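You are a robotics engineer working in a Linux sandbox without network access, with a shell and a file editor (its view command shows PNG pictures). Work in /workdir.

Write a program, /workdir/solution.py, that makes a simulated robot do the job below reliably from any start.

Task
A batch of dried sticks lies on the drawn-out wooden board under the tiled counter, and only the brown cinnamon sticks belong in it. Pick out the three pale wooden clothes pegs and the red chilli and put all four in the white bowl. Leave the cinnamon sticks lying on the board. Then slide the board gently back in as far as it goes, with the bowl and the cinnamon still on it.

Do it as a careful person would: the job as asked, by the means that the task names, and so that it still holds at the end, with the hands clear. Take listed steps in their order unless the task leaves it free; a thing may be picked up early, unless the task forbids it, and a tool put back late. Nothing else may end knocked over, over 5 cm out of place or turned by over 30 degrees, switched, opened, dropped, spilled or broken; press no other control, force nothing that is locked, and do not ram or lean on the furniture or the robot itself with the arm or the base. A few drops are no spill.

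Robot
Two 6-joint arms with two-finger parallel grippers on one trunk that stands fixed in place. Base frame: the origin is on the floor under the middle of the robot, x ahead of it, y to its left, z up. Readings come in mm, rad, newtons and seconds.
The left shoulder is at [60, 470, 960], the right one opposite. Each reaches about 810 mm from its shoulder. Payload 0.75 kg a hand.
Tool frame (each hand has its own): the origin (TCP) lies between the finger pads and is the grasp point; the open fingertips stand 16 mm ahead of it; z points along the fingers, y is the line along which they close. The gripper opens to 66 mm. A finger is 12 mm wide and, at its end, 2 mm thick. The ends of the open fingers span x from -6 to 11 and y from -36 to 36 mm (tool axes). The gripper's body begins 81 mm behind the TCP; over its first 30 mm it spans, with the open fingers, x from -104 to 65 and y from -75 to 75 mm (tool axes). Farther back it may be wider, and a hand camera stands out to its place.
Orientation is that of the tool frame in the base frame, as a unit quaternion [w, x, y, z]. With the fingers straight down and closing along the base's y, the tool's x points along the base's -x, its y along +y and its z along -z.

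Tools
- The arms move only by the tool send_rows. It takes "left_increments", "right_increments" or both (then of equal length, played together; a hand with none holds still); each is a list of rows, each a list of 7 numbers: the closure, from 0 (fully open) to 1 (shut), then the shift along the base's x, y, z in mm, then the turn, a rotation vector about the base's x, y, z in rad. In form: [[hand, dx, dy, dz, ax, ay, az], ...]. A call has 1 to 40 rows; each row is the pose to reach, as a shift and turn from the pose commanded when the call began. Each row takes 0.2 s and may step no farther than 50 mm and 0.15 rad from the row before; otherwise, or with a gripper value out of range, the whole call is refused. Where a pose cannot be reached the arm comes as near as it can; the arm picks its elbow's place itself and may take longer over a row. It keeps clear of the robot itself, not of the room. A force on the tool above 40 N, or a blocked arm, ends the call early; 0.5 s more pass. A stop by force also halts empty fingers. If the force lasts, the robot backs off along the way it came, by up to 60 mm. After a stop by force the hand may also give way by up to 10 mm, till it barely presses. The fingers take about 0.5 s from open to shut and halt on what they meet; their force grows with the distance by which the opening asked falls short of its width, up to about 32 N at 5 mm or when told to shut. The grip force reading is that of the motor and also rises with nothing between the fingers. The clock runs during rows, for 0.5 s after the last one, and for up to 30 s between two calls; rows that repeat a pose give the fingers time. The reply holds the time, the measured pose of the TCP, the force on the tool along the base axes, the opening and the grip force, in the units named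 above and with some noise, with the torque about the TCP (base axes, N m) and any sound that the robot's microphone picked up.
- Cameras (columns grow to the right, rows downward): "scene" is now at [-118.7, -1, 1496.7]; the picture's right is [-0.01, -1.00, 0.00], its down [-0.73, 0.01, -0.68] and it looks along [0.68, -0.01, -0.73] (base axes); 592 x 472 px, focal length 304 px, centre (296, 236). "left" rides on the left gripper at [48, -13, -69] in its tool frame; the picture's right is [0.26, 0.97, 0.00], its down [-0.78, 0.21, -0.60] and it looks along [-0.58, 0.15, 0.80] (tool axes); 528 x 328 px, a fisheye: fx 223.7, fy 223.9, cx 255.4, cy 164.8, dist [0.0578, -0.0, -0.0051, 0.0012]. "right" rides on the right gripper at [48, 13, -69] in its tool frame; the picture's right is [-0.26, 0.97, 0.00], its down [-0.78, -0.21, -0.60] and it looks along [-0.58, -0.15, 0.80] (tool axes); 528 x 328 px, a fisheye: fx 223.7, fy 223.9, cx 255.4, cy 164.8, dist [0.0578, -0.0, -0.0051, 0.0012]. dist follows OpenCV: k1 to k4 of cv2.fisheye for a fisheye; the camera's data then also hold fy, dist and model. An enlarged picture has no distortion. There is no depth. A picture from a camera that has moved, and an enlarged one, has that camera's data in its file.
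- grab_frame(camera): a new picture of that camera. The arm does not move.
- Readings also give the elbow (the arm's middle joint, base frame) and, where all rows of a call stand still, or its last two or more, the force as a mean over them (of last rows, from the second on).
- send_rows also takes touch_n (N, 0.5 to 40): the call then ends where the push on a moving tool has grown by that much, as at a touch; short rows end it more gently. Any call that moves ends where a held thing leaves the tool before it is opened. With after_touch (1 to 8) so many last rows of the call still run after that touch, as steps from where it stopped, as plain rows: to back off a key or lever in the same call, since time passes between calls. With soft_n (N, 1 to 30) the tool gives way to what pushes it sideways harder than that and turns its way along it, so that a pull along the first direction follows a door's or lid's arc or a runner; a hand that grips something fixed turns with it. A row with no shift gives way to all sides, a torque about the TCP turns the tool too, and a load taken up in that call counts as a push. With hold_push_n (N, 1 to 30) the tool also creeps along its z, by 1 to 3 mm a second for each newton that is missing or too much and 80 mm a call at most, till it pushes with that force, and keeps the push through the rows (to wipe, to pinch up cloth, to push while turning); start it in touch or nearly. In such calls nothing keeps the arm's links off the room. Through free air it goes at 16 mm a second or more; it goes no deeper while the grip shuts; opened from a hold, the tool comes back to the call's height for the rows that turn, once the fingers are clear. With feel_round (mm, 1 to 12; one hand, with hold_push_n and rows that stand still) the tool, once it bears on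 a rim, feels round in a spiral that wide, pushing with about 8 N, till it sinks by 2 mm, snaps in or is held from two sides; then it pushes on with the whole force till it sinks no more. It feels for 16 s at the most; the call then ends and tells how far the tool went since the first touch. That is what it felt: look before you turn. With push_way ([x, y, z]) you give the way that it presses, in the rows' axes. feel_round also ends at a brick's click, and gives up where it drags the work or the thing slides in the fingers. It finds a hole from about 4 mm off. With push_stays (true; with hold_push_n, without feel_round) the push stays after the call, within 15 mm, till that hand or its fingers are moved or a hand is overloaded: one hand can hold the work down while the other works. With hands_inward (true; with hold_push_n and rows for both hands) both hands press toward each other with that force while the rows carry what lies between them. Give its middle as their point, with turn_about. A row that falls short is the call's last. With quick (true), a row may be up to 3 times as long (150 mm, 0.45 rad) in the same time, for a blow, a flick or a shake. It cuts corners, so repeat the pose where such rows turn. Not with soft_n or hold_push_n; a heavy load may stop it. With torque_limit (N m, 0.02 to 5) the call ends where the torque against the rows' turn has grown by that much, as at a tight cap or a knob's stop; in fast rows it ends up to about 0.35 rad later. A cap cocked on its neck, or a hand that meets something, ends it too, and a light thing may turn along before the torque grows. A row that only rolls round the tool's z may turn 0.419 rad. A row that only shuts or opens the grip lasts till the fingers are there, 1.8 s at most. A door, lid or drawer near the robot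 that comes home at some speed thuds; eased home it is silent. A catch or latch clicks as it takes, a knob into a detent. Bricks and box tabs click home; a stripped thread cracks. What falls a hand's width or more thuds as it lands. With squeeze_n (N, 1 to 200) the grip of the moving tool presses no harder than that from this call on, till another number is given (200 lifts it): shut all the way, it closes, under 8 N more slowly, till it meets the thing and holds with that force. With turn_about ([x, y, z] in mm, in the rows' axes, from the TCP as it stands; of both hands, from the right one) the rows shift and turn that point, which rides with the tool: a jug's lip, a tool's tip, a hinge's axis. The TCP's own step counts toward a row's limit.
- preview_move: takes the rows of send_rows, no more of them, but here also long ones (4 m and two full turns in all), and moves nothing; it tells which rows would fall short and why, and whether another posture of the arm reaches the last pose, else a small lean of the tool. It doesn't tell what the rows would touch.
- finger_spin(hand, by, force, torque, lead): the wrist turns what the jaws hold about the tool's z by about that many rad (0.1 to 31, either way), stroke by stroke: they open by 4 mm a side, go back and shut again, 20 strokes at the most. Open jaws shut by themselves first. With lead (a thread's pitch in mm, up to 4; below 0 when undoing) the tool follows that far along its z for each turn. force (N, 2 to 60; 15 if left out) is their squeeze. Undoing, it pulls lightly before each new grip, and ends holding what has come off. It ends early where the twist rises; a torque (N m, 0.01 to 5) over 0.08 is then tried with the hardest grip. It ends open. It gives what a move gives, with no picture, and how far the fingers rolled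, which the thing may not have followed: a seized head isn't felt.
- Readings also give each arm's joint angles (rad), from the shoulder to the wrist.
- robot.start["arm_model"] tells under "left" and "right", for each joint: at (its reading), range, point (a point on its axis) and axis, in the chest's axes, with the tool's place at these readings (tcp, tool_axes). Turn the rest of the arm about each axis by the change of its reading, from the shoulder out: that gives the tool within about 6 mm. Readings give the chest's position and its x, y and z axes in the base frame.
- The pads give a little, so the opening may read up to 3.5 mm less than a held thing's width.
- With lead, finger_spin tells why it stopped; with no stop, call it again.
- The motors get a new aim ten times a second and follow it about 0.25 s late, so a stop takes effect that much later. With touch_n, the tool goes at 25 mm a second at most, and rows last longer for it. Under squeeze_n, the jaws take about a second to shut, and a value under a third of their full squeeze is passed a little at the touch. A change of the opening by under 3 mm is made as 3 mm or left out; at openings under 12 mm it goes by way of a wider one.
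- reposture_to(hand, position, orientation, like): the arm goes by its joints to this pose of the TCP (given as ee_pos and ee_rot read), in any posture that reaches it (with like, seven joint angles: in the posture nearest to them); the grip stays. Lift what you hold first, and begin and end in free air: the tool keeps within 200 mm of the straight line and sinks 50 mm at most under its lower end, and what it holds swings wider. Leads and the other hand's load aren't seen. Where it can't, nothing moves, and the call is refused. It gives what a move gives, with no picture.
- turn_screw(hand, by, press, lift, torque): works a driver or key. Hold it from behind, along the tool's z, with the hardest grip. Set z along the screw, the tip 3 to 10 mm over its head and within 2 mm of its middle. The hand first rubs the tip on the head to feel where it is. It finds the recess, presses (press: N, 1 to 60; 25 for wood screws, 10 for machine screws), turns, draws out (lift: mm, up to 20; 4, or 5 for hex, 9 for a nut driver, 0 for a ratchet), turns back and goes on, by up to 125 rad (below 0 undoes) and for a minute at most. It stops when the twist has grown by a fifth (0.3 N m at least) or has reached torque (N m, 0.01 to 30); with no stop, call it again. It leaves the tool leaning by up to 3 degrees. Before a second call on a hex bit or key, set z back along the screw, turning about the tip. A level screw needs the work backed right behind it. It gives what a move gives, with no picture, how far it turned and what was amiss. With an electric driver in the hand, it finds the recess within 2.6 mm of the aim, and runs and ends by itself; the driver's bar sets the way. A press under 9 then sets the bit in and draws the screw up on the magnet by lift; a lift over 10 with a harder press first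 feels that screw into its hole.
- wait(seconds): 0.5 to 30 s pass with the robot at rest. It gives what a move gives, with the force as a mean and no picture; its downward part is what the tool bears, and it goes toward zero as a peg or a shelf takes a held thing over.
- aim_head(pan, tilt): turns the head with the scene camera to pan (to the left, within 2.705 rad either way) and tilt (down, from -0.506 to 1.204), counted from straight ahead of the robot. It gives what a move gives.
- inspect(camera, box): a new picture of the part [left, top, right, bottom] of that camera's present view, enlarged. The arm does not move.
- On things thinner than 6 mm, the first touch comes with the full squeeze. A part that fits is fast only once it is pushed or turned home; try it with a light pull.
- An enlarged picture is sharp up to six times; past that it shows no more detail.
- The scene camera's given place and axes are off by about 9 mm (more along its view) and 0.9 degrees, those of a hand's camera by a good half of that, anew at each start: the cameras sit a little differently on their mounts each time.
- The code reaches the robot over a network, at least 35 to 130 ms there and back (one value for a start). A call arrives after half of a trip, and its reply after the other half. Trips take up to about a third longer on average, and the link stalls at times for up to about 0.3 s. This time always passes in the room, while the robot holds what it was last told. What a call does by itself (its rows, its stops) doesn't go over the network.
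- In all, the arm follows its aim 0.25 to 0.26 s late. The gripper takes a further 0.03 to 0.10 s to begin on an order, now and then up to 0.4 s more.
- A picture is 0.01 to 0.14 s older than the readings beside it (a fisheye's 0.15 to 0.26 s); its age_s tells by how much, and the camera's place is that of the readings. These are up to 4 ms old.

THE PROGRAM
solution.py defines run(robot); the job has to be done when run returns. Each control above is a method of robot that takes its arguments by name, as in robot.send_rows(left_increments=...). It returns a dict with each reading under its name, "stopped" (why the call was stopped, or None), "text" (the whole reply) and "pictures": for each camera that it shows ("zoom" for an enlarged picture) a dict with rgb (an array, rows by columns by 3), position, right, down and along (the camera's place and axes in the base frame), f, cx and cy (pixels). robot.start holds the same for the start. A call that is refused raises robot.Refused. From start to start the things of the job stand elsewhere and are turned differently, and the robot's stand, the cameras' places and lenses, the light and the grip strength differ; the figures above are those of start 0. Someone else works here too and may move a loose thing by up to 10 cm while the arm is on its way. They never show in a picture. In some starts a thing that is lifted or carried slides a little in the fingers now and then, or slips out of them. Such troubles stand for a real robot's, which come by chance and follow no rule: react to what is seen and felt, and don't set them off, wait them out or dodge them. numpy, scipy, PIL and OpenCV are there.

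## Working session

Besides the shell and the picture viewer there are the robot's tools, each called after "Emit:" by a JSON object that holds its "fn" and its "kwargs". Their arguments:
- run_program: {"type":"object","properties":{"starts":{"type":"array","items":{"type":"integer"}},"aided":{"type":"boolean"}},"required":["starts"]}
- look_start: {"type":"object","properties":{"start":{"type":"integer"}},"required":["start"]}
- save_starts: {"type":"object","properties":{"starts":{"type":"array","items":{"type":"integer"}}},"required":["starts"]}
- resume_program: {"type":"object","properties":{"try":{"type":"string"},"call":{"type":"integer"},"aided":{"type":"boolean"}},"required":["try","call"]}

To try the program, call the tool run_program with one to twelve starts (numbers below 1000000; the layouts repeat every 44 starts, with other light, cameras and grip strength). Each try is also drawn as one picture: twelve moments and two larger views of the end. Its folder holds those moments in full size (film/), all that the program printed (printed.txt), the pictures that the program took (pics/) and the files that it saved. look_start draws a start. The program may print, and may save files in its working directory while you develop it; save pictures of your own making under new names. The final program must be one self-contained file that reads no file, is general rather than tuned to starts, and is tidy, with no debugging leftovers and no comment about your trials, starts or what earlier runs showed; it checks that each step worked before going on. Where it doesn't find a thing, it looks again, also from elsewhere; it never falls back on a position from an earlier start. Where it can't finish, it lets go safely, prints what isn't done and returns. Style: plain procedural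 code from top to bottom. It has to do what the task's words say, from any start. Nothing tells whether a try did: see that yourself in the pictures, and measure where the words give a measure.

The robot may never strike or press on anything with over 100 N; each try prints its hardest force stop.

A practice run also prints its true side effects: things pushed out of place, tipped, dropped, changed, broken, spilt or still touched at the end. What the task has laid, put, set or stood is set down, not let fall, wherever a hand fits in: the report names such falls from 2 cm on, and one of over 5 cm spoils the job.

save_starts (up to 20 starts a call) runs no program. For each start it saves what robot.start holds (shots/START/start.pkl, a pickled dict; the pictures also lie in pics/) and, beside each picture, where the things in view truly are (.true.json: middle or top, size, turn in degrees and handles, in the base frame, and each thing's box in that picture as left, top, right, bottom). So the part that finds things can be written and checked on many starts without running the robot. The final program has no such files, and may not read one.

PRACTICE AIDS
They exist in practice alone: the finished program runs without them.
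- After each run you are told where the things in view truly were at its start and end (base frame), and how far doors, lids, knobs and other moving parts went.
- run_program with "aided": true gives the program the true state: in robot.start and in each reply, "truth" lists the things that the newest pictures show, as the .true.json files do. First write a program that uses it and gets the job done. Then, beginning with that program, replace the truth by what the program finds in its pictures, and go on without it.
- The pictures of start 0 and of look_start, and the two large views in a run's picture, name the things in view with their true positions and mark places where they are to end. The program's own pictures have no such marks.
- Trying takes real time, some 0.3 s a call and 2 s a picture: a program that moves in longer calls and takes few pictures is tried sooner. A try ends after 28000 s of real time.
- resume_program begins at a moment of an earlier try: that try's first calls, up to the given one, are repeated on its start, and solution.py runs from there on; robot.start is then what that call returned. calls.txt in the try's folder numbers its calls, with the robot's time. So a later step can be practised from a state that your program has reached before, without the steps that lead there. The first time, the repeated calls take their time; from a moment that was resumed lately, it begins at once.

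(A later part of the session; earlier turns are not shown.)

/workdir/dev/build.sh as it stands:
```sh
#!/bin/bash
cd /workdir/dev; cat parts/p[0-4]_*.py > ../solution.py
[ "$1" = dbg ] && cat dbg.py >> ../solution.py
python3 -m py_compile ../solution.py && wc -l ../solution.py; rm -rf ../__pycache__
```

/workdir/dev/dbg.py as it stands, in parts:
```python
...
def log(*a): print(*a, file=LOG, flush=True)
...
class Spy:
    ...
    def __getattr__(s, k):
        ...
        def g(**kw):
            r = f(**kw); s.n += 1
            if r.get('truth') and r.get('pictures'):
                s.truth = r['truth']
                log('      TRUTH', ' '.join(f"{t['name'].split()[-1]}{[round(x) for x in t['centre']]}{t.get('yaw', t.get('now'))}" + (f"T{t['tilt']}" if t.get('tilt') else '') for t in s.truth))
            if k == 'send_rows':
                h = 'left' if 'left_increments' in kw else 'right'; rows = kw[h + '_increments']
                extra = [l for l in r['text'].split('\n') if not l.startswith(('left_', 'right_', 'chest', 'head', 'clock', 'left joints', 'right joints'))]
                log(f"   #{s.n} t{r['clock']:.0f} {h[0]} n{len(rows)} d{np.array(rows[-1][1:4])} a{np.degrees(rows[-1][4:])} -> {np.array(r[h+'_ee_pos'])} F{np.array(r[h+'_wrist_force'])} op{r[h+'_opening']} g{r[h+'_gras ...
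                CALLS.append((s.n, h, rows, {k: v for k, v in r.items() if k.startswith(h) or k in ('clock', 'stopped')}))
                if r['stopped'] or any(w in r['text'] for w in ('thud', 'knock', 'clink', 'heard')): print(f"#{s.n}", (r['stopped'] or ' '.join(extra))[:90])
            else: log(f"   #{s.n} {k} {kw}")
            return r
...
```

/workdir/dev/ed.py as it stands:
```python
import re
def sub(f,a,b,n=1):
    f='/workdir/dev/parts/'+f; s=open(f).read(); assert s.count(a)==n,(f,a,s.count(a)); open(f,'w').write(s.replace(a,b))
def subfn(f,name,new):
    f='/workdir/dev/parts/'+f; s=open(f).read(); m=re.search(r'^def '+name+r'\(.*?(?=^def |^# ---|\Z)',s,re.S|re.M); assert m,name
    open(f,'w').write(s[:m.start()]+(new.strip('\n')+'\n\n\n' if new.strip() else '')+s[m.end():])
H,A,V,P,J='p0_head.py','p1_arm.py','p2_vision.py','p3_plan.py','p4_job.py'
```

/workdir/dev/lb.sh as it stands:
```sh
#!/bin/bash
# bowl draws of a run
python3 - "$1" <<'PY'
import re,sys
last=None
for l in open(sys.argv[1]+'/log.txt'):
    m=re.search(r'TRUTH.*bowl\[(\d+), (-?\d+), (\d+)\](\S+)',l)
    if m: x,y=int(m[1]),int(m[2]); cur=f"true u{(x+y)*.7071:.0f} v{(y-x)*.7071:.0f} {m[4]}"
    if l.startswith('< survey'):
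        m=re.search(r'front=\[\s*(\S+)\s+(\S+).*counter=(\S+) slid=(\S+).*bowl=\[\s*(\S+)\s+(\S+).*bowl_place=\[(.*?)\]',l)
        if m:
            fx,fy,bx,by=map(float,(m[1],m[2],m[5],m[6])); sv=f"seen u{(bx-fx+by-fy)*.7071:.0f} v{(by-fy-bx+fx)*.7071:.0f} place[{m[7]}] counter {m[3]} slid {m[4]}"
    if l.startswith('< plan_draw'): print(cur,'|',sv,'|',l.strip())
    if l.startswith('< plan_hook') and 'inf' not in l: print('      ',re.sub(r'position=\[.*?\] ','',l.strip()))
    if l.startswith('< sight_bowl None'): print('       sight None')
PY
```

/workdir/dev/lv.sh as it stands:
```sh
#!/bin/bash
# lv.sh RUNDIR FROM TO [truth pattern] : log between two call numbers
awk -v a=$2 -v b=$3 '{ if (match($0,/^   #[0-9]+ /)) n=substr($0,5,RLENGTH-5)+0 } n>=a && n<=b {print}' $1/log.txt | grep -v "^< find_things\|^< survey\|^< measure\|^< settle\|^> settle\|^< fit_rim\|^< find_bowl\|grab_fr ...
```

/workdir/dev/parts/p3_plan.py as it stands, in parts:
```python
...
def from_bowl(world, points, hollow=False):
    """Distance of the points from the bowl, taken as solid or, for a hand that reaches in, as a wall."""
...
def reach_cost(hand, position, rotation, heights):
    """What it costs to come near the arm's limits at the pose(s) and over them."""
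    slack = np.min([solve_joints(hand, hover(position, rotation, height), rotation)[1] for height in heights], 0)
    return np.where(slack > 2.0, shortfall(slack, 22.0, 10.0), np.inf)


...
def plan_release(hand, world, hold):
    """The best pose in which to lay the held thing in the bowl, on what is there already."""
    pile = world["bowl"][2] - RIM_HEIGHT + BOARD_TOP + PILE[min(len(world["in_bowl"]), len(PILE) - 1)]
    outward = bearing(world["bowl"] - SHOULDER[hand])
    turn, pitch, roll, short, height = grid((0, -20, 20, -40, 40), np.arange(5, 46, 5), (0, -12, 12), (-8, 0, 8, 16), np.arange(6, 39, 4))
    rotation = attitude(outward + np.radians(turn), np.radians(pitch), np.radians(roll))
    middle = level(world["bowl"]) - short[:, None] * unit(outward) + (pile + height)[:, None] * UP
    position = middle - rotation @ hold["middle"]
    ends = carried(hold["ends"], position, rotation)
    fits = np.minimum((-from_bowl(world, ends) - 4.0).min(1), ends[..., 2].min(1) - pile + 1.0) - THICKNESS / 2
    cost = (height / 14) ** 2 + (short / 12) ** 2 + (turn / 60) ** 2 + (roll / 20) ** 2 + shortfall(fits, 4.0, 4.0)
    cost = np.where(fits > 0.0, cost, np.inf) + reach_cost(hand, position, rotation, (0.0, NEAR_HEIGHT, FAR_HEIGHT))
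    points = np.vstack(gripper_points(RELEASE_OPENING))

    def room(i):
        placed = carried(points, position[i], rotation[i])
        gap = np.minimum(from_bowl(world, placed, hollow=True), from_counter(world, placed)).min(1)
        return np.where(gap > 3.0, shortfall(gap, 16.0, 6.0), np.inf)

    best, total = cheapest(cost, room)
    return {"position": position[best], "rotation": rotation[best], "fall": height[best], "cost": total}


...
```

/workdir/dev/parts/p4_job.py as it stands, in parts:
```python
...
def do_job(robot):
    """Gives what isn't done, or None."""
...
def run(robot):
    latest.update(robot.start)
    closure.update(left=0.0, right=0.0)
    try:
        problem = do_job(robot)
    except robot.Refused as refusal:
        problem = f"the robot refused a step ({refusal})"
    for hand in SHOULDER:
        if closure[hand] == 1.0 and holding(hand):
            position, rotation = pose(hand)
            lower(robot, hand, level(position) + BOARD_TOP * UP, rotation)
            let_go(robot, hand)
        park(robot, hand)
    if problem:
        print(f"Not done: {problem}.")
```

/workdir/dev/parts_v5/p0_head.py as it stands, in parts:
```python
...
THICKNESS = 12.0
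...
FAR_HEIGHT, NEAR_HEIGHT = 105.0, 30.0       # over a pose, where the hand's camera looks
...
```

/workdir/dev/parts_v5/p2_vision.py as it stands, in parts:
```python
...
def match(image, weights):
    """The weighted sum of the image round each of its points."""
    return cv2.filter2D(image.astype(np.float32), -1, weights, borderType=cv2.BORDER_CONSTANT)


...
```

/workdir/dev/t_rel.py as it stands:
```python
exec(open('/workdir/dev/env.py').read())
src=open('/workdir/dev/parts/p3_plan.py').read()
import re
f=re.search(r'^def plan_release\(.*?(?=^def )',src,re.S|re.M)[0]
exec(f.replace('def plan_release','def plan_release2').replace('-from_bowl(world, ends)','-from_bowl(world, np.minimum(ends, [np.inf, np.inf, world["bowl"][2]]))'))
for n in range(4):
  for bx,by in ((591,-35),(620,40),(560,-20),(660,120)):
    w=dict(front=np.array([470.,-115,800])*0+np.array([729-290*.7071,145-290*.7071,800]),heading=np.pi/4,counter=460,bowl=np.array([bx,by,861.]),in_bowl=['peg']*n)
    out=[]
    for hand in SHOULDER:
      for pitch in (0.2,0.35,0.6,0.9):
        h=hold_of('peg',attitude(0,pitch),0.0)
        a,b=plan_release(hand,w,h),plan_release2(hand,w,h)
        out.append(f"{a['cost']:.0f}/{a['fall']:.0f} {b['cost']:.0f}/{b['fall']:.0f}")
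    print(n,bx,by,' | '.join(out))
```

```bash
cd /workdir/dev; python3 - <<'EOF'
from ed import *
sub(P,'''    fits = np.minimum((-from_bowl(world, ends) - 4.0).min(1), ends[..., 2].min(1) - pile + 1.0) - THICKNESS / 2
''','''    # One end may stand out over the rim, but not the middle.
    inside = -from_bowl(world, np.minimum(ends, [np.inf, np.inf, world["bowl"][2]])) - 4.0
    fits = np.minimum(inside.min(1), ends[..., 2].min(1) - pile + 1.0) - THICKNESS / 2
''')
sub(P,'''    cost = np.where(fits > 0.0, cost, np.inf) + reach_cost(hand, position, rotation, (0.0, NEAR_HEIGHT, FAR_HEIGHT))
''','''    cost = np.where((fits > 0.0) & (middle[:, 2] < world["bowl"][2]), cost, np.inf)
    cost += reach_cost(hand, position, rotation, (0.0, NEAR_HEIGHT, FAR_HEIGHT))
''')
sub(J,'''    try:
        problem = do_job(robot)
    except robot.Refused as refusal:
        problem = f"the robot refused a step ({refusal})"
''','''    problem = do_job(robot)
''')
EOF
sed -i 's/^exec(f.replace.*/plan_release2=plan_release/' t_rel.py; python3 t_rel.py | cut -c1-150; ./build.sh dbg
python3 - <<'EOF'
import re
s=open('/workdir/dev/dbg.py').read()
s=s.replace("            r = f(**kw); s.n += 1\n","            try: r = f(**kw)\n            except s.r.Refused as e: log('REFUSED', k, kw, e); print('REFUSED', s.n, e); raise\n            s.n += 1\n")
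open('/workdir/dev/dbg.py','w').write(s)
EOF
./build.sh dbg
```

```text
0 591 -35 12/34 12/34 | 12/38 12/38 | 12/38 12/38 | 11/38 11/38 | 5/22 5/22 | 4/18 4/18 | 5/22 5/22 | 6/30 6/30
0 620 40 8/26 8/26 | 8/22 8/22 | 7/22 7/22 | 8/30 8/30 | inf/30 inf/30 | inf/26 inf/26 | inf/22 inf/22 | inf/14 inf/14
0 560 -20 6/26 6/26 | 6/22 6/22 | 6/22 6/22 | 7/30 7/30 | 4/22 4/22 | 4/18 4/18 | 4/18 4/18 | 4/26 4/26
0 660 120 6/26 6/26 | 6/22 6/22 | 6/22 6/22 | 6/30 6/30 | inf/6 inf/6 | inf/6 inf/6 | inf/6 inf/6 | inf/6 inf/6
1 591 -35 8/30 8/30 | 8/34 8/34 | 8/34 8/34 | 7/34 7/34 | 3/22 3/22 | 3/22 3/22 | 3/14 3/14 | 3/22 3/22
1 620 40 5/26 5/26 | 5/26 5/26 | 4/26 4/26 | 4/26 4/26 | 14/38 14/38 | 13/38 13/38 | 13/38 13/38 | 12/34 12/34
1 560 -20 4/26 4/26 | 4/18 4/18 | 4/18 4/18 | 4/22 4/22 | 2/18 2/18 | 2/14 2/14 | 2/14 2/14 | 3/22 3/22
1 660 120 4/22 4/22 | 3/18 3/18 | 3/18 3/18 | 3/22 3/22 | inf/6 inf/6 | inf/6 inf/6 | inf/6 inf/6 | inf/6 inf/6
2 591 -35 5/30 5/30 | 5/26 5/26 | 5/26 5/26 | 4/26 4/26 | 3/18 3/18 | 1/14 1/14 | 1/14 1/14 | 2/18 2/18
2 620 40 3/22 3/22 | 3/18 3/18 | 2/18 2/18 | 2/18 2/18 | 10/30 10/30 | 10/30 10/30 | 9/30 9/30 | 9/30 9/30
2 560 -20 3/22 3/22 | 2/18 2/18 | 2/18 2/18 | 2/18 2/18 | 2/18 2/18 | 1/10 1/10 | 1/14 1/14 | 2/18 2/18
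2 660 120 3/22 3/22 | 2/18 2/18 | 2/14 2/14 | 2/18 2/18 | inf/6 inf/6 | inf/6 inf/6 | inf/6 inf/6 | inf/6 inf/6
3 591 -35 5/26 5/26 | 4/26 4/26 | 4/22 4/22 | 3/22 3/22 | 3/18 3/18 | 1/14 1/14 | 1/10 1/10 | 2/18 2/18
3 620 40 3/22 3/22 | 2/18 2/18 | 2/14 2/14 | 2/18 2/18 | inf/6 inf/6 | 9/26 9/26 | 8/26 8/26 | 7/26 7/26
3 560 -20 3/22 3/22 | 2/18 2/18 | 1/14 1/14 | 2/18 2/18 | 2/18 2/18 | 1/14 1/14 | 1/10 1/10 | 2/18 2/18
3 660 120 3/22 3/22 | 2/18 2/18 | 1/10 1/10 | 2/18 2/18 | inf/6 inf/6 | inf/6 inf/6 | inf/6 inf/6 | inf/6 inf/6
1307 ../solution.py
1309 ../solution.py
```

Emit:
{"fn": "run_program", "kwargs": {"starts": [97,99,100,101,102,103,104,105,107,108,109,110], "aided": true}}

```text
start 97: the program ran to its end; ended at 408 s after 268 calls; force stops 0; side effects: dolly peg was let fall 3 cm into its place; picture: runs/028_start97/film.png
truly, at the start (base frame, mm): dried chilli middle [461.0, 152.0, 806.0], turned -100.0 degrees; soup bowl middle [682.0, 102.0, 830.0], turned -45.0 degrees; dolly peg middle [583.0, 215.0, 805.0], turned -45.0 degrees; dolly peg middle [618.0, 250.0, 805.0], turned -45.0 degrees; dolly peg middle [718.0, -93.0, 805.0], turned 80.0 degrees; pull-out board middle [728.0, 144.0, 786.0], slid to 200.0 (shut 0.0, open 200.0)
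truly, at the end (base frame, mm): dried chilli middle [690.0, 137.0, 810.0], turned -16.0 degrees; soup bowl middle [694.0, 146.0, 830.0], turned -29.0 degrees; dolly peg middle [685.0, 139.0, 822.0], turned -48.0 degrees; dolly peg middle [702.0, 145.0, 820.0], turned -41.0 degrees; dolly peg middle [684.0, 151.0, 832.0], turned 44.0 degrees; pull-out board middle [951.0, 367.0, 786.0], slid to -115.3 (shut 0.0, open 200.0)
truly, parts that move: pull-out board slides from 0 (shut) to 200 (open) mm: 200 at the start, -115.3 to 200 on the way, -115.3 at the end
#138 close_in None
#163 pick None
calls 268 clock 408.2 real 1093

start 99: the program ran to its end; ended at 320 s after 219 calls; force stops 0; side effects: none; picture: runs/028_start99/film.png
truly, at the start (base frame, mm): dried chilli middle [404.0, 52.0, 806.0], turned -22.0 degrees; soup bowl middle [547.0, -25.0, 830.0], turned 40.0 degrees; dolly peg middle [477.0, 90.0, 805.0], turned 58.0 degrees; dolly peg middle [514.0, 144.0, 805.0], turned -45.0 degrees; dolly peg middle [634.0, -184.0, 805.0], turned 74.0 degrees; pull-out board middle [728.0, 144.0, 786.0], slid to 200.0 (shut 0.0, open 200.0); cinnamon stick middle [692.0, -100.0, 804.0], turned -45.0 degrees
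truly, at the end (base frame, mm): dried chilli middle [717.0, 156.0, 810.0], turned 41.0 degrees; soup bowl middle [716.0, 155.0, 830.0], turned 42.0 degrees; dolly peg middle [719.0, 158.0, 822.0], turned 143.0 degrees; dolly peg middle [707.0, 147.0, 823.0], turned -43.0 degrees; dolly peg middle [718.0, 160.0, 833.0], turned 46.0 degrees; pull-out board middle [931.0, 347.0, 786.0], slid to -87.7 (shut 0.0, open 200.0)
truly, parts that move: pull-out board slides from 0 (shut) to 200 (open) mm: 200 at the start, -87.7 to 200 on the way, -87.7 at the end
#44 close_in None
#105 close_in None
The board is in as far as the bowl allows, about 31 mm short of its own stop.
calls 219 clock 319.9 real 879

start 100: the program ran to its end; ended at 347 s after 230 calls; force stops 0; side effects: dried chilli was let fall 2 cm into its place; picture: runs/028_start100/film.png
truly, at the start (base frame, mm): dried chilli middle [527.0, 49.0, 806.0], turned -147.0 degrees; soup bowl middle [682.0, 102.0, 830.0], turned -45.0 degrees; dolly peg middle [583.0, 215.0, 805.0], turned -45.0 degrees; dolly peg middle [618.0, 250.0, 805.0], turned -45.0 degrees; dolly peg middle [670.0, -64.0, 805.0], turned 98.0 degrees; pull-out board middle [728.0, 144.0, 786.0], slid to 200.0 (shut 0.0, open 200.0)
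truly, at the end (base frame, mm): dried chilli middle [717.0, 126.0, 810.0], turned 162.0 degrees; soup bowl middle [717.0, 128.0, 830.0], turned -34.0 degrees; dolly peg middle [716.0, 125.0, 822.0], turned -17.0 degrees; dolly peg middle [708.0, 128.0, 833.0], turned -14.0 degrees; dolly peg middle [711.0, 140.0, 820.0], turned -17.0 degrees; pull-out board middle [951.0, 367.0, 786.0], slid to -115.4 (shut 0.0, open 200.0)
truly, parts that move: pull-out board slides from 0 (shut) to 200 (open) mm: 200 at the start, -115.4 to 200 on the way, -115.4 at the end
#8 close_in None
#129 look_behind_bowl [{kind=peg at=[658.9 -76.1 806. ] yaw=-1.44 fit=0.63 tried=[]}]
calls 230 clock 347.0 real 918

start 101: the program ran to its end; ended at 281 s after 189 calls; force stops 0; side effects: none; picture: runs/028_start101/film.png
truly, at the start (base frame, mm): dried chilli middle [401.0, 35.0, 806.0], turned -94.0 degrees; soup bowl middle [534.0, -33.0, 830.0], turned -140.0 degrees; dolly peg middle [433.0, 116.0, 805.0], turned 110.0 degrees; dolly peg middle [510.0, 142.0, 805.0], turned -45.0 degrees; dolly peg middle [628.0, -178.0, 805.0], turned 12.0 degrees; pull-out board middle [728.0, 144.0, 786.0], slid to 200.0 (shut 0.0, open 200.0)
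truly, at the end (base frame, mm): dried chilli middle [724.0, 153.0, 810.0], turned -48.0 degrees; soup bowl middle [721.0, 153.0, 830.0], turned -141.0 degrees; dolly peg middle [717.0, 158.0, 843.0], turned 132.0 degrees; dolly peg middle [726.0, 147.0, 832.0], turned -52.0 degrees; dolly peg middle [722.0, 153.0, 822.0], turned 38.0 degrees; pull-out board middle [945.0, 362.0, 786.0], slid to -107.1 (shut 0.0, open 200.0)
truly, parts that move: pull-out board slides from 0 (shut) to 200 (open) mm: 200 at the start, -107.1 to 200 on the way, -107.1 at the end
The board is in as far as the bowl allows, about 17 mm short of its own stop.
calls 189 clock 280.9 real 820

start 102: the program ran to its end; ended at 250 s after 176 calls; force stops 0; side effects: none; picture: runs/028_start102/film.png
truly, at the start (base frame, mm): dried chilli middle [402.0, 32.0, 806.0], turned 8.0 degrees; soup bowl middle [537.0, 94.0, 830.0], turned 142.0 degrees; dolly peg middle [358.0, 127.0, 805.0], turned -36.0 degrees; dolly peg middle [405.0, 183.0, 805.0], turned -52.0 degrees; dolly peg middle [685.0, -112.0, 805.0], turned -122.0 degrees; pull-out board middle [693.0, 179.0, 786.0], slid to 200.0 (shut 0.0, open 200.0); cinnamon stick middle [595.0, -58.0, 804.0], turned -45.0 degrees; cinnamon stick middle [631.0, -23.0, 804.0], turned -45.0 degrees
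truly, at the end (base frame, mm): dried chilli middle [658.0, 217.0, 810.0], turned -40.0 degrees; soup bowl middle [659.0, 215.0, 830.0], turned 140.0 degrees; dolly peg middle [655.0, 217.0, 833.0], turned -39.0 degrees; dolly peg middle [658.0, 214.0, 822.0], turned -42.0 degrees; dolly peg middle [656.0, 206.0, 842.0], turned -131.0 degrees; pull-out board middle [841.0, 328.0, 786.0], slid to -10.0 (shut 0.0, open 200.0)
truly, parts that move: pull-out board slides from 0 (shut) to 200 (open) mm: 200 at the start, -10 to 200 on the way, -10 at the end
The board is in as far as the bowl allows, about 112 mm short of its own stop.
calls 176 clock 249.6 real 654

start 103: the program ran to its end; ended at 302 s after 197 calls; force stops 0; side effects: none; picture: runs/028_start103/film.png
truly, at the start (base frame, mm): dried chilli middle [496.0, 180.0, 806.0], turned -153.0 degrees; soup bowl middle [556.0, 38.0, 830.0], turned 52.0 degrees; dolly peg middle [411.0, 163.0, 805.0], turned -137.0 degrees; dolly peg middle [543.0, 246.0, 805.0], turned -45.0 degrees; dolly peg middle [607.0, -103.0, 805.0], turned -162.0 degrees; pull-out board middle [693.0, 180.0, 786.0], slid to 200.0 (shut 0.0, open 200.0)
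truly, at the end (base frame, mm): dried chilli middle [693.0, 171.0, 810.0], turned 139.0 degrees; soup bowl middle [696.0, 177.0, 830.0], turned 51.0 degrees; dolly peg middle [692.0, 172.0, 822.0], turned -43.0 degrees; dolly peg middle [686.0, 178.0, 833.0], turned -43.0 degrees; dolly peg middle [700.0, 171.0, 844.0], turned -136.0 degrees; pull-out board middle [863.0, 350.0, 786.0], slid to -41.5 (shut 0.0, open 200.0)
truly, parts that move: pull-out board slides from 0 (shut) to 200 (open) mm: 200 at the start, -41.5 to 200 on the way, -41.5 at the end
#41 close_in None
The board is in as far as the bowl allows, about 77 mm short of its own stop.
calls 197 clock 301.9 real 806

start 104: the program ran to its end; ended at 279 s after 198 calls; force stops 0; side effects: none; picture: runs/028_start104/film.png
truly, at the start (base frame, mm): dried chilli middle [519.0, 162.0, 806.0], turned -61.0 degrees; soup bowl middle [573.0, -6.0, 830.0], turned 45.0 degrees; dolly peg middle [431.0, 140.0, 805.0], turned -145.0 degrees; dolly peg middle [576.0, 208.0, 805.0], turned -45.0 degrees; dolly peg middle [672.0, -114.0, 805.0], turned 79.0 degrees; pull-out board middle [763.0, 179.0, 786.0], slid to 200.0 (shut 0.0, open 200.0)
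truly, at the end (base frame, mm): dried chilli middle [760.0, 180.0, 811.0], turned -44.0 degrees; soup bowl middle [761.0, 181.0, 830.0], turned 43.0 degrees; dolly peg middle [760.0, 182.0, 823.0], turned 135.0 degrees; dolly peg middle [747.0, 177.0, 823.0], turned -46.0 degrees; dolly peg middle [761.0, 187.0, 833.0], turned 32.0 degrees; pull-out board middle [975.0, 391.0, 786.0], slid to -99.8 (shut 0.0, open 200.0)
truly, parts that move: pull-out board slides from 0 (shut) to 200 (open) mm: 200 at the start, -99.8 to 200 on the way, -99.8 at the end
The board is in as far as the bowl allows, about 18 mm short of its own stop.
calls 198 clock 279.2 real 741

start 105: the program ran to its end; ended at 305 s after 204 calls; force stops 0; side effects: none; picture: runs/028_start105/film.png
truly, at the start (base frame, mm): dried chilli middle [392.0, 40.0, 806.0], turned -79.0 degrees; soup bowl middle [584.0, 27.0, 830.0], turned 43.0 degrees; dolly peg middle [468.0, 161.0, 805.0], turned 38.0 degrees; dolly peg middle [561.0, 193.0, 805.0], turned -45.0 degrees; dolly peg middle [619.0, -132.0, 805.0], turned 46.0 degrees; pull-out board middle [728.0, 144.0, 786.0], slid to 200.0 (shut 0.0, open 200.0)
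truly, at the end (base frame, mm): dried chilli middle [715.0, 158.0, 810.0], turned -35.0 degrees; soup bowl middle [712.0, 157.0, 830.0], turned 49.0 degrees; dolly peg middle [716.0, 162.0, 822.0], turned 143.0 degrees; dolly peg middle [717.0, 177.0, 826.0], turned -35.0 degrees; dolly peg middle [717.0, 150.0, 832.0], turned 45.0 degrees; pull-out board middle [883.0, 299.0, 786.0], slid to -19.3 (shut 0.0, open 200.0)
truly, parts that move: pull-out board slides from 0 (shut) to 200 (open) mm: 200 at the start, -19.3 to 200 on the way, -19.3 at the end
The board is in as far as the bowl allows, about 97 mm short of its own stop.
calls 204 clock 305.0 real 823

start 107: the program ran to its end; ended at 356 s after 254 calls; force stops 0; side effects: none; picture: runs/028_start107/film.png
truly, at the start (base frame, mm): dried chilli middle [361.0, 89.0, 806.0], turned -27.0 degrees; soup bowl middle [601.0, 92.0, 830.0], turned -45.0 degrees; dolly peg middle [414.0, 148.0, 805.0], turned -80.0 degrees; dolly peg middle [537.0, 240.0, 805.0], turned -45.0 degrees; dolly peg middle [677.0, -119.0, 805.0], turned -121.0 degrees; pull-out board middle [693.0, 179.0, 786.0], slid to 200.0 (shut 0.0, open 200.0)
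truly, at the end (base frame, mm): dried chilli middle [632.0, 111.0, 810.0], turned -33.0 degrees; soup bowl middle [636.0, 118.0, 830.0], turned -43.0 degrees; dolly peg middle [634.0, 126.0, 821.0], turned -35.0 degrees; dolly peg middle [633.0, 112.0, 822.0], turned -34.0 degrees; dolly peg middle [638.0, 128.0, 833.0], turned -123.0 degrees; pull-out board middle [868.0, 355.0, 786.0], slid to -47.9 (shut 0.0, open 200.0)
truly, parts that move: pull-out board slides from 0 (shut) to 200 (open) mm: 200 at the start, -47.9 to 200 on the way, -47.9 at the end
The board is in as far as the bowl allows, about 70 mm short of its own stop.
calls 254 clock 356.2 real 1022

start 108: the program ran to its end; ended at 303 s after 214 calls; force stops 1, the hardest at 40 N; side effects: none; picture: runs/028_start108/film.png
truly, at the start (base frame, mm): dried chilli middle [422.0, 32.0, 806.0], turned -24.0 degrees; soup bowl middle [527.0, -53.0, 830.0], turned -45.0 degrees; dolly peg middle [448.0, 120.0, 805.0], turned 39.0 degrees; dolly peg middle [576.0, 85.0, 805.0], turned -131.0 degrees; dolly peg middle [605.0, -187.0, 805.0], turned -45.0 degrees; pull-out board middle [728.0, 144.0, 786.0], slid to 200.0 (shut 0.0, open 200.0); cinnamon stick middle [640.0, -152.0, 804.0], turned -45.0 degrees; cinnamon stick middle [675.0, -117.0, 804.0], turned -45.0 degrees
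truly, at the end (base frame, mm): dried chilli middle [731.0, 145.0, 810.0], turned 42.0 degrees; soup bowl middle [731.0, 146.0, 830.0], turned -46.0 degrees; dolly peg middle [734.0, 145.0, 822.0], turned 42.0 degrees; dolly peg middle [740.0, 147.0, 832.0], turned -57.0 degrees; dolly peg middle [722.0, 141.0, 840.0], turned 52.0 degrees; pull-out board middle [954.0, 370.0, 786.0], slid to -119.9 (shut 0.0, open 200.0)
truly, parts that move: pull-out board slides from 0 (shut) to 200 (open) mm: 200 at the start, -119.9 to 200 on the way, -119.9 at the end
#70 close_in None
#123 stopped in row 8 (right hand): the force on the tool passed its limit at 40 N (the reading
calls 214 clock 303.3 real 898

start 109: the program ran to its end; ended at 380 s after 258 calls; force stops 0; side effects: none; picture: runs/028_start109/film.png
truly, at the start (base frame, mm): dried chilli middle [483.0, 91.0, 806.0], turned 139.0 degrees; soup bowl middle [690.0, 110.0, 830.0], turned -45.0 degrees; dolly peg middle [496.0, 180.0, 805.0], turned 127.0 degrees; dolly peg middle [626.0, 259.0, 805.0], turned -45.0 degrees; dolly peg middle [682.0, -120.0, 805.0], turned 95.0 degrees; pull-out board middle [763.0, 179.0, 786.0], slid to 200.0 (shut 0.0, open 200.0)
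truly, at the end (base frame, mm): dried chilli middle [703.0, 149.0, 810.0], turned 169.0 degrees; soup bowl middle [702.0, 152.0, 830.0], turned -19.0 degrees; dolly peg middle [702.0, 156.0, 822.0], turned 175.0 degrees; dolly peg middle [701.0, 168.0, 825.0], turned -5.0 degrees; dolly peg middle [716.0, 138.0, 826.0], turned 18.0 degrees; pull-out board middle [953.0, 369.0, 786.0], slid to -68.5 (shut 0.0, open 200.0)
truly, parts that move: pull-out board slides from 0 (shut) to 200 (open) mm: 200 at the start, -68.5 to 200 on the way, -68.5 at the end
#119 close_in None
#140 pick None
#157 pick None
The board is in as far as the bowl allows, about 53 mm short of its own stop.
calls 258 clock 379.9 real 1027

start 110: the program ran to its end; ended at 316 s after 219 calls; force stops 0; side effects: none; picture: runs/028_start110/film.png
truly, at the start (base frame, mm): dried chilli middle [553.0, 0.0, 806.0], turned 165.0 degrees; soup bowl middle [648.0, 69.0, 830.0], turned -45.0 degrees; dolly peg middle [495.0, 105.0, 805.0], turned 123.0 degrees; dolly peg middle [585.0, 217.0, 805.0], turned -45.0 degrees; dolly peg middle [624.0, -102.0, 805.0], turned -149.0 degrees; pull-out board middle [728.0, 144.0, 786.0], slid to 200.0 (shut 0.0, open 200.0)
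truly, at the end (base frame, mm): dried chilli middle [676.0, 109.0, 810.0], turned 162.0 degrees; soup bowl middle [673.0, 103.0, 830.0], turned -28.0 degrees; dolly peg middle [674.0, 110.0, 822.0], turned 162.0 degrees; dolly peg middle [677.0, 110.0, 833.0], turned -18.0 degrees; dolly peg middle [678.0, 93.0, 819.0], turned 166.0 degrees; pull-out board middle [914.0, 330.0, 786.0], slid to -62.6 (shut 0.0, open 200.0)
truly, parts that move: pull-out board slides from 0 (shut) to 200 (open) mm: 200 at the start, -62.6 to 200 on the way, -62.6 at the end
#69 close_in None
The board is in as far as the bowl allows, about 56 mm short of its own stop.
calls 219 clock 316.1 real 881
```

```bash
cd /workdir; dev/lb.sh runs/028_start109; W=190 dev/lv.sh runs/028_start109 114 160 | grep -v "^> lower\|^< lower"
```

```text
true u565 v-411 -49.0 | seen u283 v-1 place[285.8   0.5] counter 468.02 slid 1.00 | < plan_draw 236.00
       < plan_hook {hand=left rotation=(-75, 42, 7) shift=[-112.5 -112.3   -0. ] cost=1.88}
true u429 v-397 -27.0 | seen u144 v14 place[285.8   0.5] counter 467.02 slid 2.00 | < plan_draw 96.00
       < plan_hook {hand=left rotation=(-60, 42, 0) shift=[-77.8 -77.6  -0. ] cost=1.62}
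       < plan_hook {hand=right rotation=(-45, 14, 21) shift=[-77.8 -77.6  -0. ] cost=7.37}
true u338 v-389 -19.0 | seen u50 v21 place[285.8   0.5] counter 467.02 slid 2.00 | < plan_draw None
 #114 t165 l n7 d[-10.7 11.5 78.4] a[0. 0. 0.] -> [500.9 -4.1 936.8] F[ 1.1 -1.7 -7.8] op48.2 g0.0 
 #115 t169 l n17 d[-250.9 444.1 173.2] a[22.1 39.4 74.4] -> [ 256.9 436.1 1142.1] F[ 9.2 -3.2 6.8] op48.2 g0.0 
 TRUTH chilli[585, 22, 810]160.0 bowl[583, 22, 830]-27.0 peg[584, 21, 822]170.0 peg[585, 23, 833]-4.0T1 peg[682, -120, 805]95.0 board[764, 180, 786]199.1
< draw_bowl True
< choose [13.98, {kind=peg at=[ 684.4 -124.2 806. ] yaw=-1.50 fit=0.83 tried=[]}, {hand=right position=[ 678.6 -133.9 814.8] rotation=(59, 45, 0) opening=46.00 offset=0.00 cost=3.26}, True]
> close_in [{kind=peg at=[ 684.4 -124.2 806. ] yaw=-1.50 fit=0.83 tried=[]}, {hand=right position=[ 678.6 -133.9 814.8] rotation=(59, 45, 0) opening=46.00 offset=0.00 cost=3.26}]
 #118 t176 r n18 d[ 382.7 231.5 -195.6] a[ 22.6 -41.3 55.5] -> [ 629.8 -212.6 914.4] F[-15.8 -5. 2.6] op45.9 g0.1 
 TRUTH chilli[585, 22, 810]160.0 bowl[583, 22, 830]-27.0 peg[584, 21, 822]170.0 peg[585, 23, 833]-4.0T1 peg[682, -120, 805]95.0 board[764, 180, 786]199.1 stick[804, 12, 804]-45.0 stick[839, 
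< find_again {kind=peg at=[717.4 -92.3 806. ] yaw=1.51 fit=0.75}
< close_in None
 #120 t180 r n16 d[-379.8 -227.4 195.6] a[-23.8 39.7 -55.8] -> [ 257.3 -435.7 1118.7] F[10.7 1.8 6.3] op45.9 g0.1 
 TRUTH chilli[585, 22, 810]160.0 bowl[583, 22, 830]-27.0 peg[584, 21, 822]170.0 peg[585, 23, 833]-4.0T1 peg[682, -120, 805]95.0 board[764, 180, 786]199.1
< choose [13.94, {kind=peg at=[ 684.3 -124. 806. ] yaw=-1.50 fit=0.82 tried=[{hand=right position=[ 678.6 -133.9 814.8] rotation=(59, 45, 0) opening=46.00 offset=0.00 cost=3.26}]}, {hand=rig
> close_in [{kind=peg at=[ 684.3 -124. 806. ] yaw=-1.50 fit=0.82 tried=[{hand=right position=[ 678.6 -133.9 814.8] rotation=(59, 45, 0) opening=46.00 offset=0.00 cost=3.26}]}, {hand=right po
 #122 t186 r n18 d[ 376.3 227.4 -198.9] a[ 23.7 -40.1 55.2] -> [ 627.2 -212.4 912.3] F[-18.3 -6.2 2.4] op45.9 g0.0 
 TRUTH chilli[585, 22, 810]160.0 bowl[583, 22, 830]-27.0 peg[584, 21, 822]170.0 peg[585, 23, 833]-4.0T1 peg[682, -120, 805]95.0 board[764, 180, 786]199.1 stick[804, 12, 804]-45.0 stick[839, 
< find_again {kind=peg at=[716.7 -95. 806. ] yaw=1.51 fit=0.75}
 #124 t189 r n7 d[ 41.4 58.9 -35.4] a[ 0.6 -11.5 -6.6] -> [ 665.9 -153.2 874.8] F[-17. -7.5 5.8] op45.9 g0.0 
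< find_again {kind=peg at=[ 715. -105.9 806. ] yaw=1.48 fit=0.79}
 #126 t191 r n5 d[ 30.4 20.8 -26.9] a[-5.1 4.5 -2.9] -> [ 697.8 -133. 846.2] F[-29. -13.3 3.3] op45.9 g0.0 
< find_again {kind=peg at=[ 706.7 -121.9 806. ] yaw=1.51 fit=0.81}
 #128 t192 r n2 d[-7.9 0.4 1.7] a[0.2 0.3 1.7] -> [ 686.9 -132.4 828.4] F[29.5 12.8 -4.6] op45.5 g0.0 
 #129 t193 r n3 d[ 3. -0.2 19.5] a[ 0.1 -1.6 0.3] -> [ 688.1 -132.5 834.6] F[20.1 9.1 -8.2] op45.9 g0.1 
 #130 t194 r n2 d[ 1.8 -0.1 13.3] a[ 0.8 -1.1 -0.2] -> [ 691. -131. 849.7] F[29.6 11.9 -7.1] op45.9 g0.1 
< find_again {kind=peg at=[ 713.1 -118.5 806. ] yaw=1.49 fit=0.85}
< close_in {hand=right position=[ 704.8 -124.5 817.9] rotation=(51, 45, -8) opening=46.00 offset=-10.80 cost=7.12}
> pick [{kind=peg at=[ 714.1 -106. 806. ] yaw=1.49 fit=0.82 tried=[{hand=right position=[ 678.6 -133.9 814.8] rotation=(59, 45, 0) opening=46.00 offset=0.00 cost=3.26}]}, {hand=right positio
 #132 t196 r n5 d[ 13.8 6.5 -12. ] a[ 0.2 0.2 -1.3] -> [ 708.5 -125.6 868.2] F[-30.1 -13.2 2.8] op45.9 g0.0 
 #133 t198 r n4 d[ -3.7 1.1 -12. ] a[-1.2 2.5 0.1] -> [ 706.3 -125. 857.7] F[-1.3 -1.7 3.6] op45.9 g0.0 
 #134 t199 r n4 d[ -1.5 0.5 -12. ] a[-0.2 0.3 0.3] -> [ 705.1 -125.2 845.3] F[-23.5 -10. 4.2] op45.9 g0.1 
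 #135 t200 r n4 d[ -0.3 0.7 -12. ] a[ 0.3 -0.4 0. ] -> [ 706.2 -123.4 839.6] F[ 1.9 -0.3 5.9] op45.9 g0.0 
 #136 t202 r n4 d[ -1.4 -1.1 -12. ] a[0.1 0.5 0.1] -> [ 709. -124.5 836.1] F[4.6 1.6 7.6] op45.2 g0.0 
 #137 t203 r n4 d[ -4.2 0. -12. ] a[-1.5 1.3 0.7] -> [ 707.1 -124.2 836.4] F[-10. -4.9 9.2] op45.2 g0.0 
 #138 t204 r n1 d[ 0. 0. 20.8] a[0. 0. 0.] -> [ 702.1 -124.7 837.2] F[-15.7 -6.6 4.1] op45.5 g0.1 
 #139 t207 r n7 d[0. 0. 0.] a[0. 0. 0.] -> [ 699.7 -125.4 831.9] F[-3.8 -2.5 4.3] op0.0 g19.9 
< shut 0.00
 #140 t209 r n3 d[0. 0. 0.] a[0. 0. 0.] -> [ 703.6 -127.8 833.8] F[27.4 9.9 4.8] op45.2 g0.0 
< pick None
 #141 t211 r n8 d[-18. -9.5 101.7] a[0. 0. 0.] -> [ 680.2 -134.4 900.7] F[20.8 8.9 -6.3] op45.9 g0.0 
 #142 t212 r n4 d[-6.2 -3.4 35.3] a[0. 0. 0.] -> [ 674.4 -136.9 934. ] F[ 6.1 2.4 -7.9] op45.9 g0.0 
 #143 t216 r n16 d[-424.4 -303.1 176. ] a[-12.6 40.6 -52.1] -> [ 256.5 -435.9 1152. ] F[10.5 2.9 8. ] op45.9 g0.1 
 #144 t217 r n3 d[ -6.5 -4.1 -42. ] a[ 1.8 2.4 -0.9] -> [ 247.7 -440. 1108.1] F[9.5 3.6 8.4] op45.9 g0.1 
 TRUTH chilli[585, 22, 810]160.0 bowl[583, 22, 830]-27.0 peg[584, 21, 822]170.0 peg[585, 23, 833]-4.0T1 peg[661, -121, 805]94.0 board[764, 180, 786]199.1
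< choose [12.70, {kind=peg at=[ 664.1 -125.3 806. ] yaw=-1.50 fit=0.81 tried=[]}, {hand=right position=[ 660.2 -135.9 814.8] rotation=(70, 45, 0) opening=46.00 offset=0.00 cost=1.97}, True]
> close_in [{kind=peg at=[ 664.1 -125.3 806. ] yaw=-1.50 fit=0.81 tried=[]}, {hand=right position=[ 660.2 -135.9 814.8] rotation=(70, 45, 0) opening=46.00 offset=0.00 cost=1.97}]
 #146 t223 r n18 d[ 382.4 222.5 -188.3] a[ 27.4 -39.5 66.4] -> [ 625. -223.2 916.8] F[-20.8 -5.4 1.2] op45.9 g0.0 
 TRUTH chilli[585, 22, 810]160.0 bowl[583, 22, 830]-27.0 peg[584, 21, 822]170.0 peg[585, 23, 833]-4.0T1 peg[661, -121, 805]94.0 board[764, 180, 786]199.1 stick[804, 12, 804]-45.0 stick[839, 
< find_again {kind=peg at=[ 693.3 -104.7 806. ] yaw=1.52 fit=0.80}
 #148 t226 r n8 d[ 35.7 76.3 -42. ] a[ -0.8 -1.1 -17.6] -> [ 659.8 -148. 870.5] F[-21.4 -9.7 2.1] op45.9 g0.0 
< find_again {kind=peg at=[ 686.6 -105.7 806. ] yaw=1.50 fit=0.82}
 #150 t228 r n4 d[ 12.2 24.1 -25.7] a[ 0.5 0.3 -1.9] -> [ 674.1 -123. 845.5] F[-25.7 -11.4 2.8] op45.9 g0.1 
< find_again {kind=peg at=[ 684.9 -107.6 806. ] yaw=1.48 fit=0.79}
< close_in {hand=right position=[ 677.8 -114.3 814.8] rotation=(50, 45, 0) opening=46.00 offset=0.00 cost=2.85}
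> pick [{kind=peg at=[ 685.1 -105.6 806. ] yaw=1.48 fit=0.81 tried=[]}, {hand=right position=[ 677.8 -114.3 814.8] rotation=(50, 45, 0) opening=46.00 offset=0.00 cost=2.85}]
 #152 t229 r n4 d[ 3.7 8.7 -12. ] a[-0.1 0.1 -0.8] -> [ 679.3 -114. 837.5] F[-26.4 -12.7 4.8] op45.9 g0.0 
 #153 t231 r n4 d[ -1.5 -0.3 -12. ] a[-0.3 0.4 0.1] -> [ 680.8 -112.6 836.8] F[11.5 4. 10. ] op45.9 g0.0 
 #154 t232 r n4 d[ -3. -1.7 -12. ] a[-0.8 0.9 0.4] -> [ 680.7 -112.4 836.7] F[-8.9 -4.6 13. ] op45.5 g0.0 
 #155 t233 r n1 d[ 0. 0. 23.2] a[0. 0. 0.] -> [ 676.2 -112.6 837.1] F[20.4 9.4 4.3] op45.5 g0.0 
 #156 t236 r n7 d[0. 0. 0.] a[0. 0. 0.] -> [ 669.7 -107.9 835.3] F[-1.5 2.1 3.1] op0.0 g7.5 
< shut 0.00
 #157 t238 r n3 d[0. 0. 0.] a[0. 0. 0.] -> [ 675.2 -116.3 837. ] F[5.8 1. 5.4] op45.5 g0.1 
< pick None
 #158 t240 r n8 d[-17.1 -9.8 98.5] a[0. 0. 0.] -> [ 655.4 -122.3 904.2] F[28.3 13.9 -4.9] op45.9 g0.1 
 #159 t241 r n4 d[-5.5 -3.2 31.8] a[0. 0. 0.] -> [ 650.6 -125.1 930.2] F[ 8. 4.8 -7.2] op45.9 g0.1 
 #160 t245 r n16 d[-400.6 -314.9 179.8] a[-19.3 37.5 -47.8] -> [ 256. -441.2 1150.1] F[9.6 1.8 7.1] op45.9 g0.0 
```

```bash
cd /workdir; cat > dev/t_turn.py <<'EOF'
import re,glob,sys,numpy as np
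for run in sorted(glob.glob('runs/'+(sys.argv[1] if len(sys.argv)>1 else '02[1-9]')+'_*')):
    try: L=open(run+'/log.txt').read().split('\n')
    except: continue
    tr=None;first=None;out=[];hooks=[];pend=None;seen=None
    for l in L:
        m=re.search(r'TRUTH.*bowl\[(\d+), (-?\d+), (\d+)\](-?[\d.]+)',l)
        if m:
            x,y=int(m[1]),int(m[2]); tr=np.array([(x+y)*.7071,(y-x)*.7071,float(m[4])])
            if first is None: first=tr
        if l.startswith('< survey'):
            m=re.search(r'front=\[\s*(\S+)\s+(\S+).*counter=(\S+) slid=(\S+).*bowl=\[\s*(\S+)\s+(\S+).*bowl_place=\[\s*(\S+)\s+(\S+?)\s*\]',l)
            if m:
                fx,fy,bx,by=map(float,(m[1],m[2],m[5],m[6])); seen=((bx-fx+by-fy)*.7071,(by-fy-bx+fx)*.7071-float(m[8]))
                if pend is not None:
                    d=tr-pend[0]; d[2]=(d[2]+180)%360-180
                    out.append(f"{pend[1]} v0={pend[2][1]:+.0f} du{d[0]:.0f} dv{d[1]:+.0f} t{d[2]:+.0f}"); pend=None
        m=re.match(r'> hook_bowl \[\{hand=(\w).*rotation=\((.*?)\)',l)
        if m: pend=(tr,m[1]+'('+m[2].replace(' ','')+')',seen)
    if out and tr is not None:
        t=(tr[2]-first[2]+180)%360-180
        if any(abs(float(re.search(r'du(\S+)',o)[1]))>60 for o in out) or abs(t)>12: print(run[5:],f"T{t:+.0f} |",' | '.join(out))
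EOF
python3 dev/t_turn.py
```

```text
023_start46 T-10 | l(-58,21,0) v0=+9 du-132 dv-11 t-12 | l(-73,28,0) v0=-3 du-100 dv+3 t+1
023_start48 T+8 | l(-60,35,0) v0=+2 du-103 dv+2 t+13 | r(-45,7,7) v0=+5 du-88 dv-2 t-3
023_start54 T+9 | l(-76,35,7) v0=-2 du-81 dv+7 t+6 | r(-46,14,7) v0=+7 du-89 dv+1 t+0
023_start58 T-17 | l(-60,14,0) v0=+0 du-33 dv-13 t-17
023_start76 T+7 | l(-77,35,7) v0=-5 du-34 dv+11 t+11 | l(-62,35,7) v0=+7 du-48 dv+7 t+7 | r(148,0,-7) v0=+14 du-88 dv-8 t-12
024_start56 T+8 | l(-74,42,14) v0=+9 du-112 dv-3 t+6 | l(-74,42,7) v0=+7 du-71 dv-8 t-6 | r(-44,7,7) v0=+0 du-81 dv+4 t+6
024_start63 T+3 | l(-59,21,0) v0=+3 du-108 dv-1 t+5 | l(-59,28,0) v0=+1 du-83 dv-1 t-2 | r(136,0,0) v0=-1 du-11 dv-1 t-1
024_start66 T+15 | l(-60,35,7) v0=+4 du-135 dv-9 t-7 | l(-75,35,7) v0=-3 du-112 dv-1 t+9
024_start98 T-9 | l(-75,35,7) v0=+3 du-64 dv-2 t-3 | r(135,0,-14) v0=+1 du-107 dv-10 t-3
026_start71 T-13 | l(-76,35,7) v0=-2 du-33 dv-2 t-11
026_start72 T-10 | l(-58,28,0) v0=+6 du-76 dv-2 t-4 | l(-58,28,0) v0=+3 du-47 dv+1 t+0 | r(137,0,0) v0=+5 du-45 dv-7 t-6
026_start79 T-4 | l(-61,35,7) v0=+5 du-47 dv+0 t-7 | l(-61,35,7) v0=+5 du-78 dv-1 t-3 | r(-46,14,7) v0=+7 du-76 dv+4 t+1
026_start80 T+3 | l(-61,35,7) v0=+4 du-108 dv+13 t+18 | l(-61,35,7) v0=+16 du-86 dv-8 t-15
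026_start84 T+3 | l(-75,42,7) v0=+1 du-118 dv-1 t+2 | l(-75,42,7) v0=-1 du-86 dv+0 t+2
027_start44 T+0 | l(-61,28,0) v0=-4 du-153 dv+3 t+5 | l(-61,28,0) v0=+1 du-81 dv-3 t-5
027_start54 T+6 | l(-76,35,7) v0=-3 du-69 dv+10 t+9 | l(-61,42,0) v0=+10 du-105 dv+3 t-1
027_start62 T+18 | l(-76,35,7) v0=-4 du-28 dv+16 t+14 | l(-61,35,7) v0=+12 du-8 dv+2 t+2
027_start90 T+8 | l(-61,21,0) v0=-0 du-139 dv+8 t+13 | l(-61,28,0) v0=+9 du-78 dv+4 t+1 | r(149,0,0) v0=+14 du-20 dv-4 t-5
027_start92 T+5 | l(-61,35,0) v0=+2 du-99 dv+0 t+7 | r(-46,7,7) v0=+3 du-87 dv+1 t-1
027_start95 T-6 | l(-60,35,7) v0=+16 du-82 dv+1 t-4 | l(-60,35,7) v0=+16 du-93 dv+1 t-6
027_start97 T+19 | l(-61,35,7) v0=+10 du-177 dv+16 t+13
028_start100 T+11 | l(-74,42,7) v0=+7 du-177 dv+2 t+16 | r(-44,14,7) v0=+8 du-93 dv-7 t-2
028_start107 T+2 | l(-59,28,0) v0=+5 du-26 dv+4 t+6 | l(-59,28,0) v0=+9 du-82 dv-7 t-6 | l(-59,28,0) v0=+1 du-37 dv+3 t+8 | r(-44,0,7) v0=+3 du-59 dv-6 t-6
028_start109 T+26 | l(-75,42,7) v0=-1 du-137 dv+14 t+22 | l(-60,42,0) v0=+13 du-91 dv+8 t+8
028_start110 T+17 | l(-74,35,7) v0=+3 du-129 dv+8 t+19 | l(-74,35,7) v0=+10 du-96 dv-1 t-7
028_start97 T+16 | l(-61,35,7) v0=+12 du-161 dv+13 t+9 | l(-46,42,0) v0=+27 du-110 dv-5 t-2
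```

```bash
cd /workdir; cat > dev/t_turn2.py <<'EOF'
import re,glob,sys,numpy as np
from scipy.spatial.transform import Rotation
np.set_printoptions(precision=2,suppress=True,linewidth=200)
D=[]
for run in sorted(glob.glob('runs/0[2-9]*_*')):
    if int(run[5:8])<int(sys.argv[1]): continue
    try: L=open(run+'/log.txt').read().split('\n')
    except: continue
    tr=None;pend=None;seen=None;k=0
    for l in L:
        m=re.search(r'TRUTH.*bowl\[(\d+), (-?\d+), (\d+)\](-?[\d.]+)',l)
        if m:
            x,y=int(m[1]),int(m[2]); tr=np.array([(x+y)*.7071,(y-x)*.7071,float(m[4])])
        if l.startswith('< survey'):
            m=re.search(r'front=\[\s*(\S+)\s+(\S+).*counter=(\S+) slid=(\S+).*bowl=\[\s*(\S+)\s+(\S+).*bowl_place=\[\s*(\S+)\s+(\S+?)\s*\]',l)
            if m:
                fx,fy,bx,by=map(float,(m[1],m[2],m[5],m[6])); seen=((bx-fx+by-fy)*.7071,(by-fy-bx+fx)*.7071-float(m[8]))
                if pend is not None:
                    d=tr-pend[0]; d[2]=(d[2]+180)%360-180
                    if d[0]<-8: D.append((run[5:],pend[1],*pend[2],-pend[3][1],*d,seen[1]-pend[3][1]))
                    pend=None
        m=re.match(r'> hook_bowl \[\{hand=(\w).*rotation=\((.*?)\)',l)
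        if m: pend=(tr,m[1],[float(x) for x in m[2].split(',')],seen)
for hand in 'lr':
    A=np.array([d[2:] for d in D if d[1]==hand]); hd,pi,ro,aside,du,dv,t,dvs=A.T
    z=Rotation.from_euler('ZXY',np.c_[hd,ro,180-pi],degrees=True).as_matrix()[:,:,2]
    lean=(z@np.array([-.7071,.7071,0]))/z[:,2]
    sh=1-np.exp(du/61)
    print(hand,len(A),'lean range',lean.min().round(2),lean.max().round(2),'seen-true dv sd',(dvs-dv).std().round(1),(dvs-dv).mean().round(1))
    for name,y in (('t',t),('dv',dv)):
        for X,lab in ((np.c_[aside*sh,sh],'aside,1'),(np.c_[aside*sh,lean*sh],'aside,lean'),(np.c_[aside*sh,lean*sh,sh],'aside,lean,1')):
            c=np.linalg.lstsq(X,y,rcond=None)[0]; print('  ',name,lab,c,'sd',y.std().round(1),'->',(y-X@c).std().round(1))
    X=np.c_[dv,sh]; c=np.linalg.lstsq(X,t,rcond=None)[0]; print('   t on dv,sh',c,(t-X@c).std().round(1))
EOF
python3 dev/t_turn2.py 21
```

```text
l 61 lean range 0.24 0.93 seen-true dv sd 1.0 0.2
   t aside,1 [0.6  7.19] sd 8.4 -> 7.8
   t aside,lean [ 0.78 13.05] sd 8.4 -> 7.5
   t aside,lean,1 [  0.85  27.89 -10.06] sd 8.4 -> 7.3
   dv aside,1 [0.35 4.43] sd 6.4 -> 6.2
   dv aside,lean [0.45 7.88] sd 6.4 -> 6.0
   dv aside,lean,1 [ 0.48 15.31 -5.04] sd 6.4 -> 6.0
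   t on dv,sh [1.07 1.27] 4.8
r 33 lean range -0.03 0.25 seen-true dv sd 0.7 0.3
   t aside,1 [ 0.61 -0.76] sd 4.2 -> 3.9
   t aside,lean [ 1.23 37.82] sd 4.2 -> 3.3
   t aside,lean,1 [ 1.03 46.96 -3.01] sd 4.2 -> 3.2
   dv aside,1 [ 0.32 -2.48] sd 4.5 -> 4.4
   dv aside,lean [ 1.01 29.41] sd 4.5 -> 4.1
   dv aside,lean,1 [ 0.7  43.25 -4.56] sd 4.5 -> 3.8
   t on dv,sh [0.82 0.12] 2.0
```

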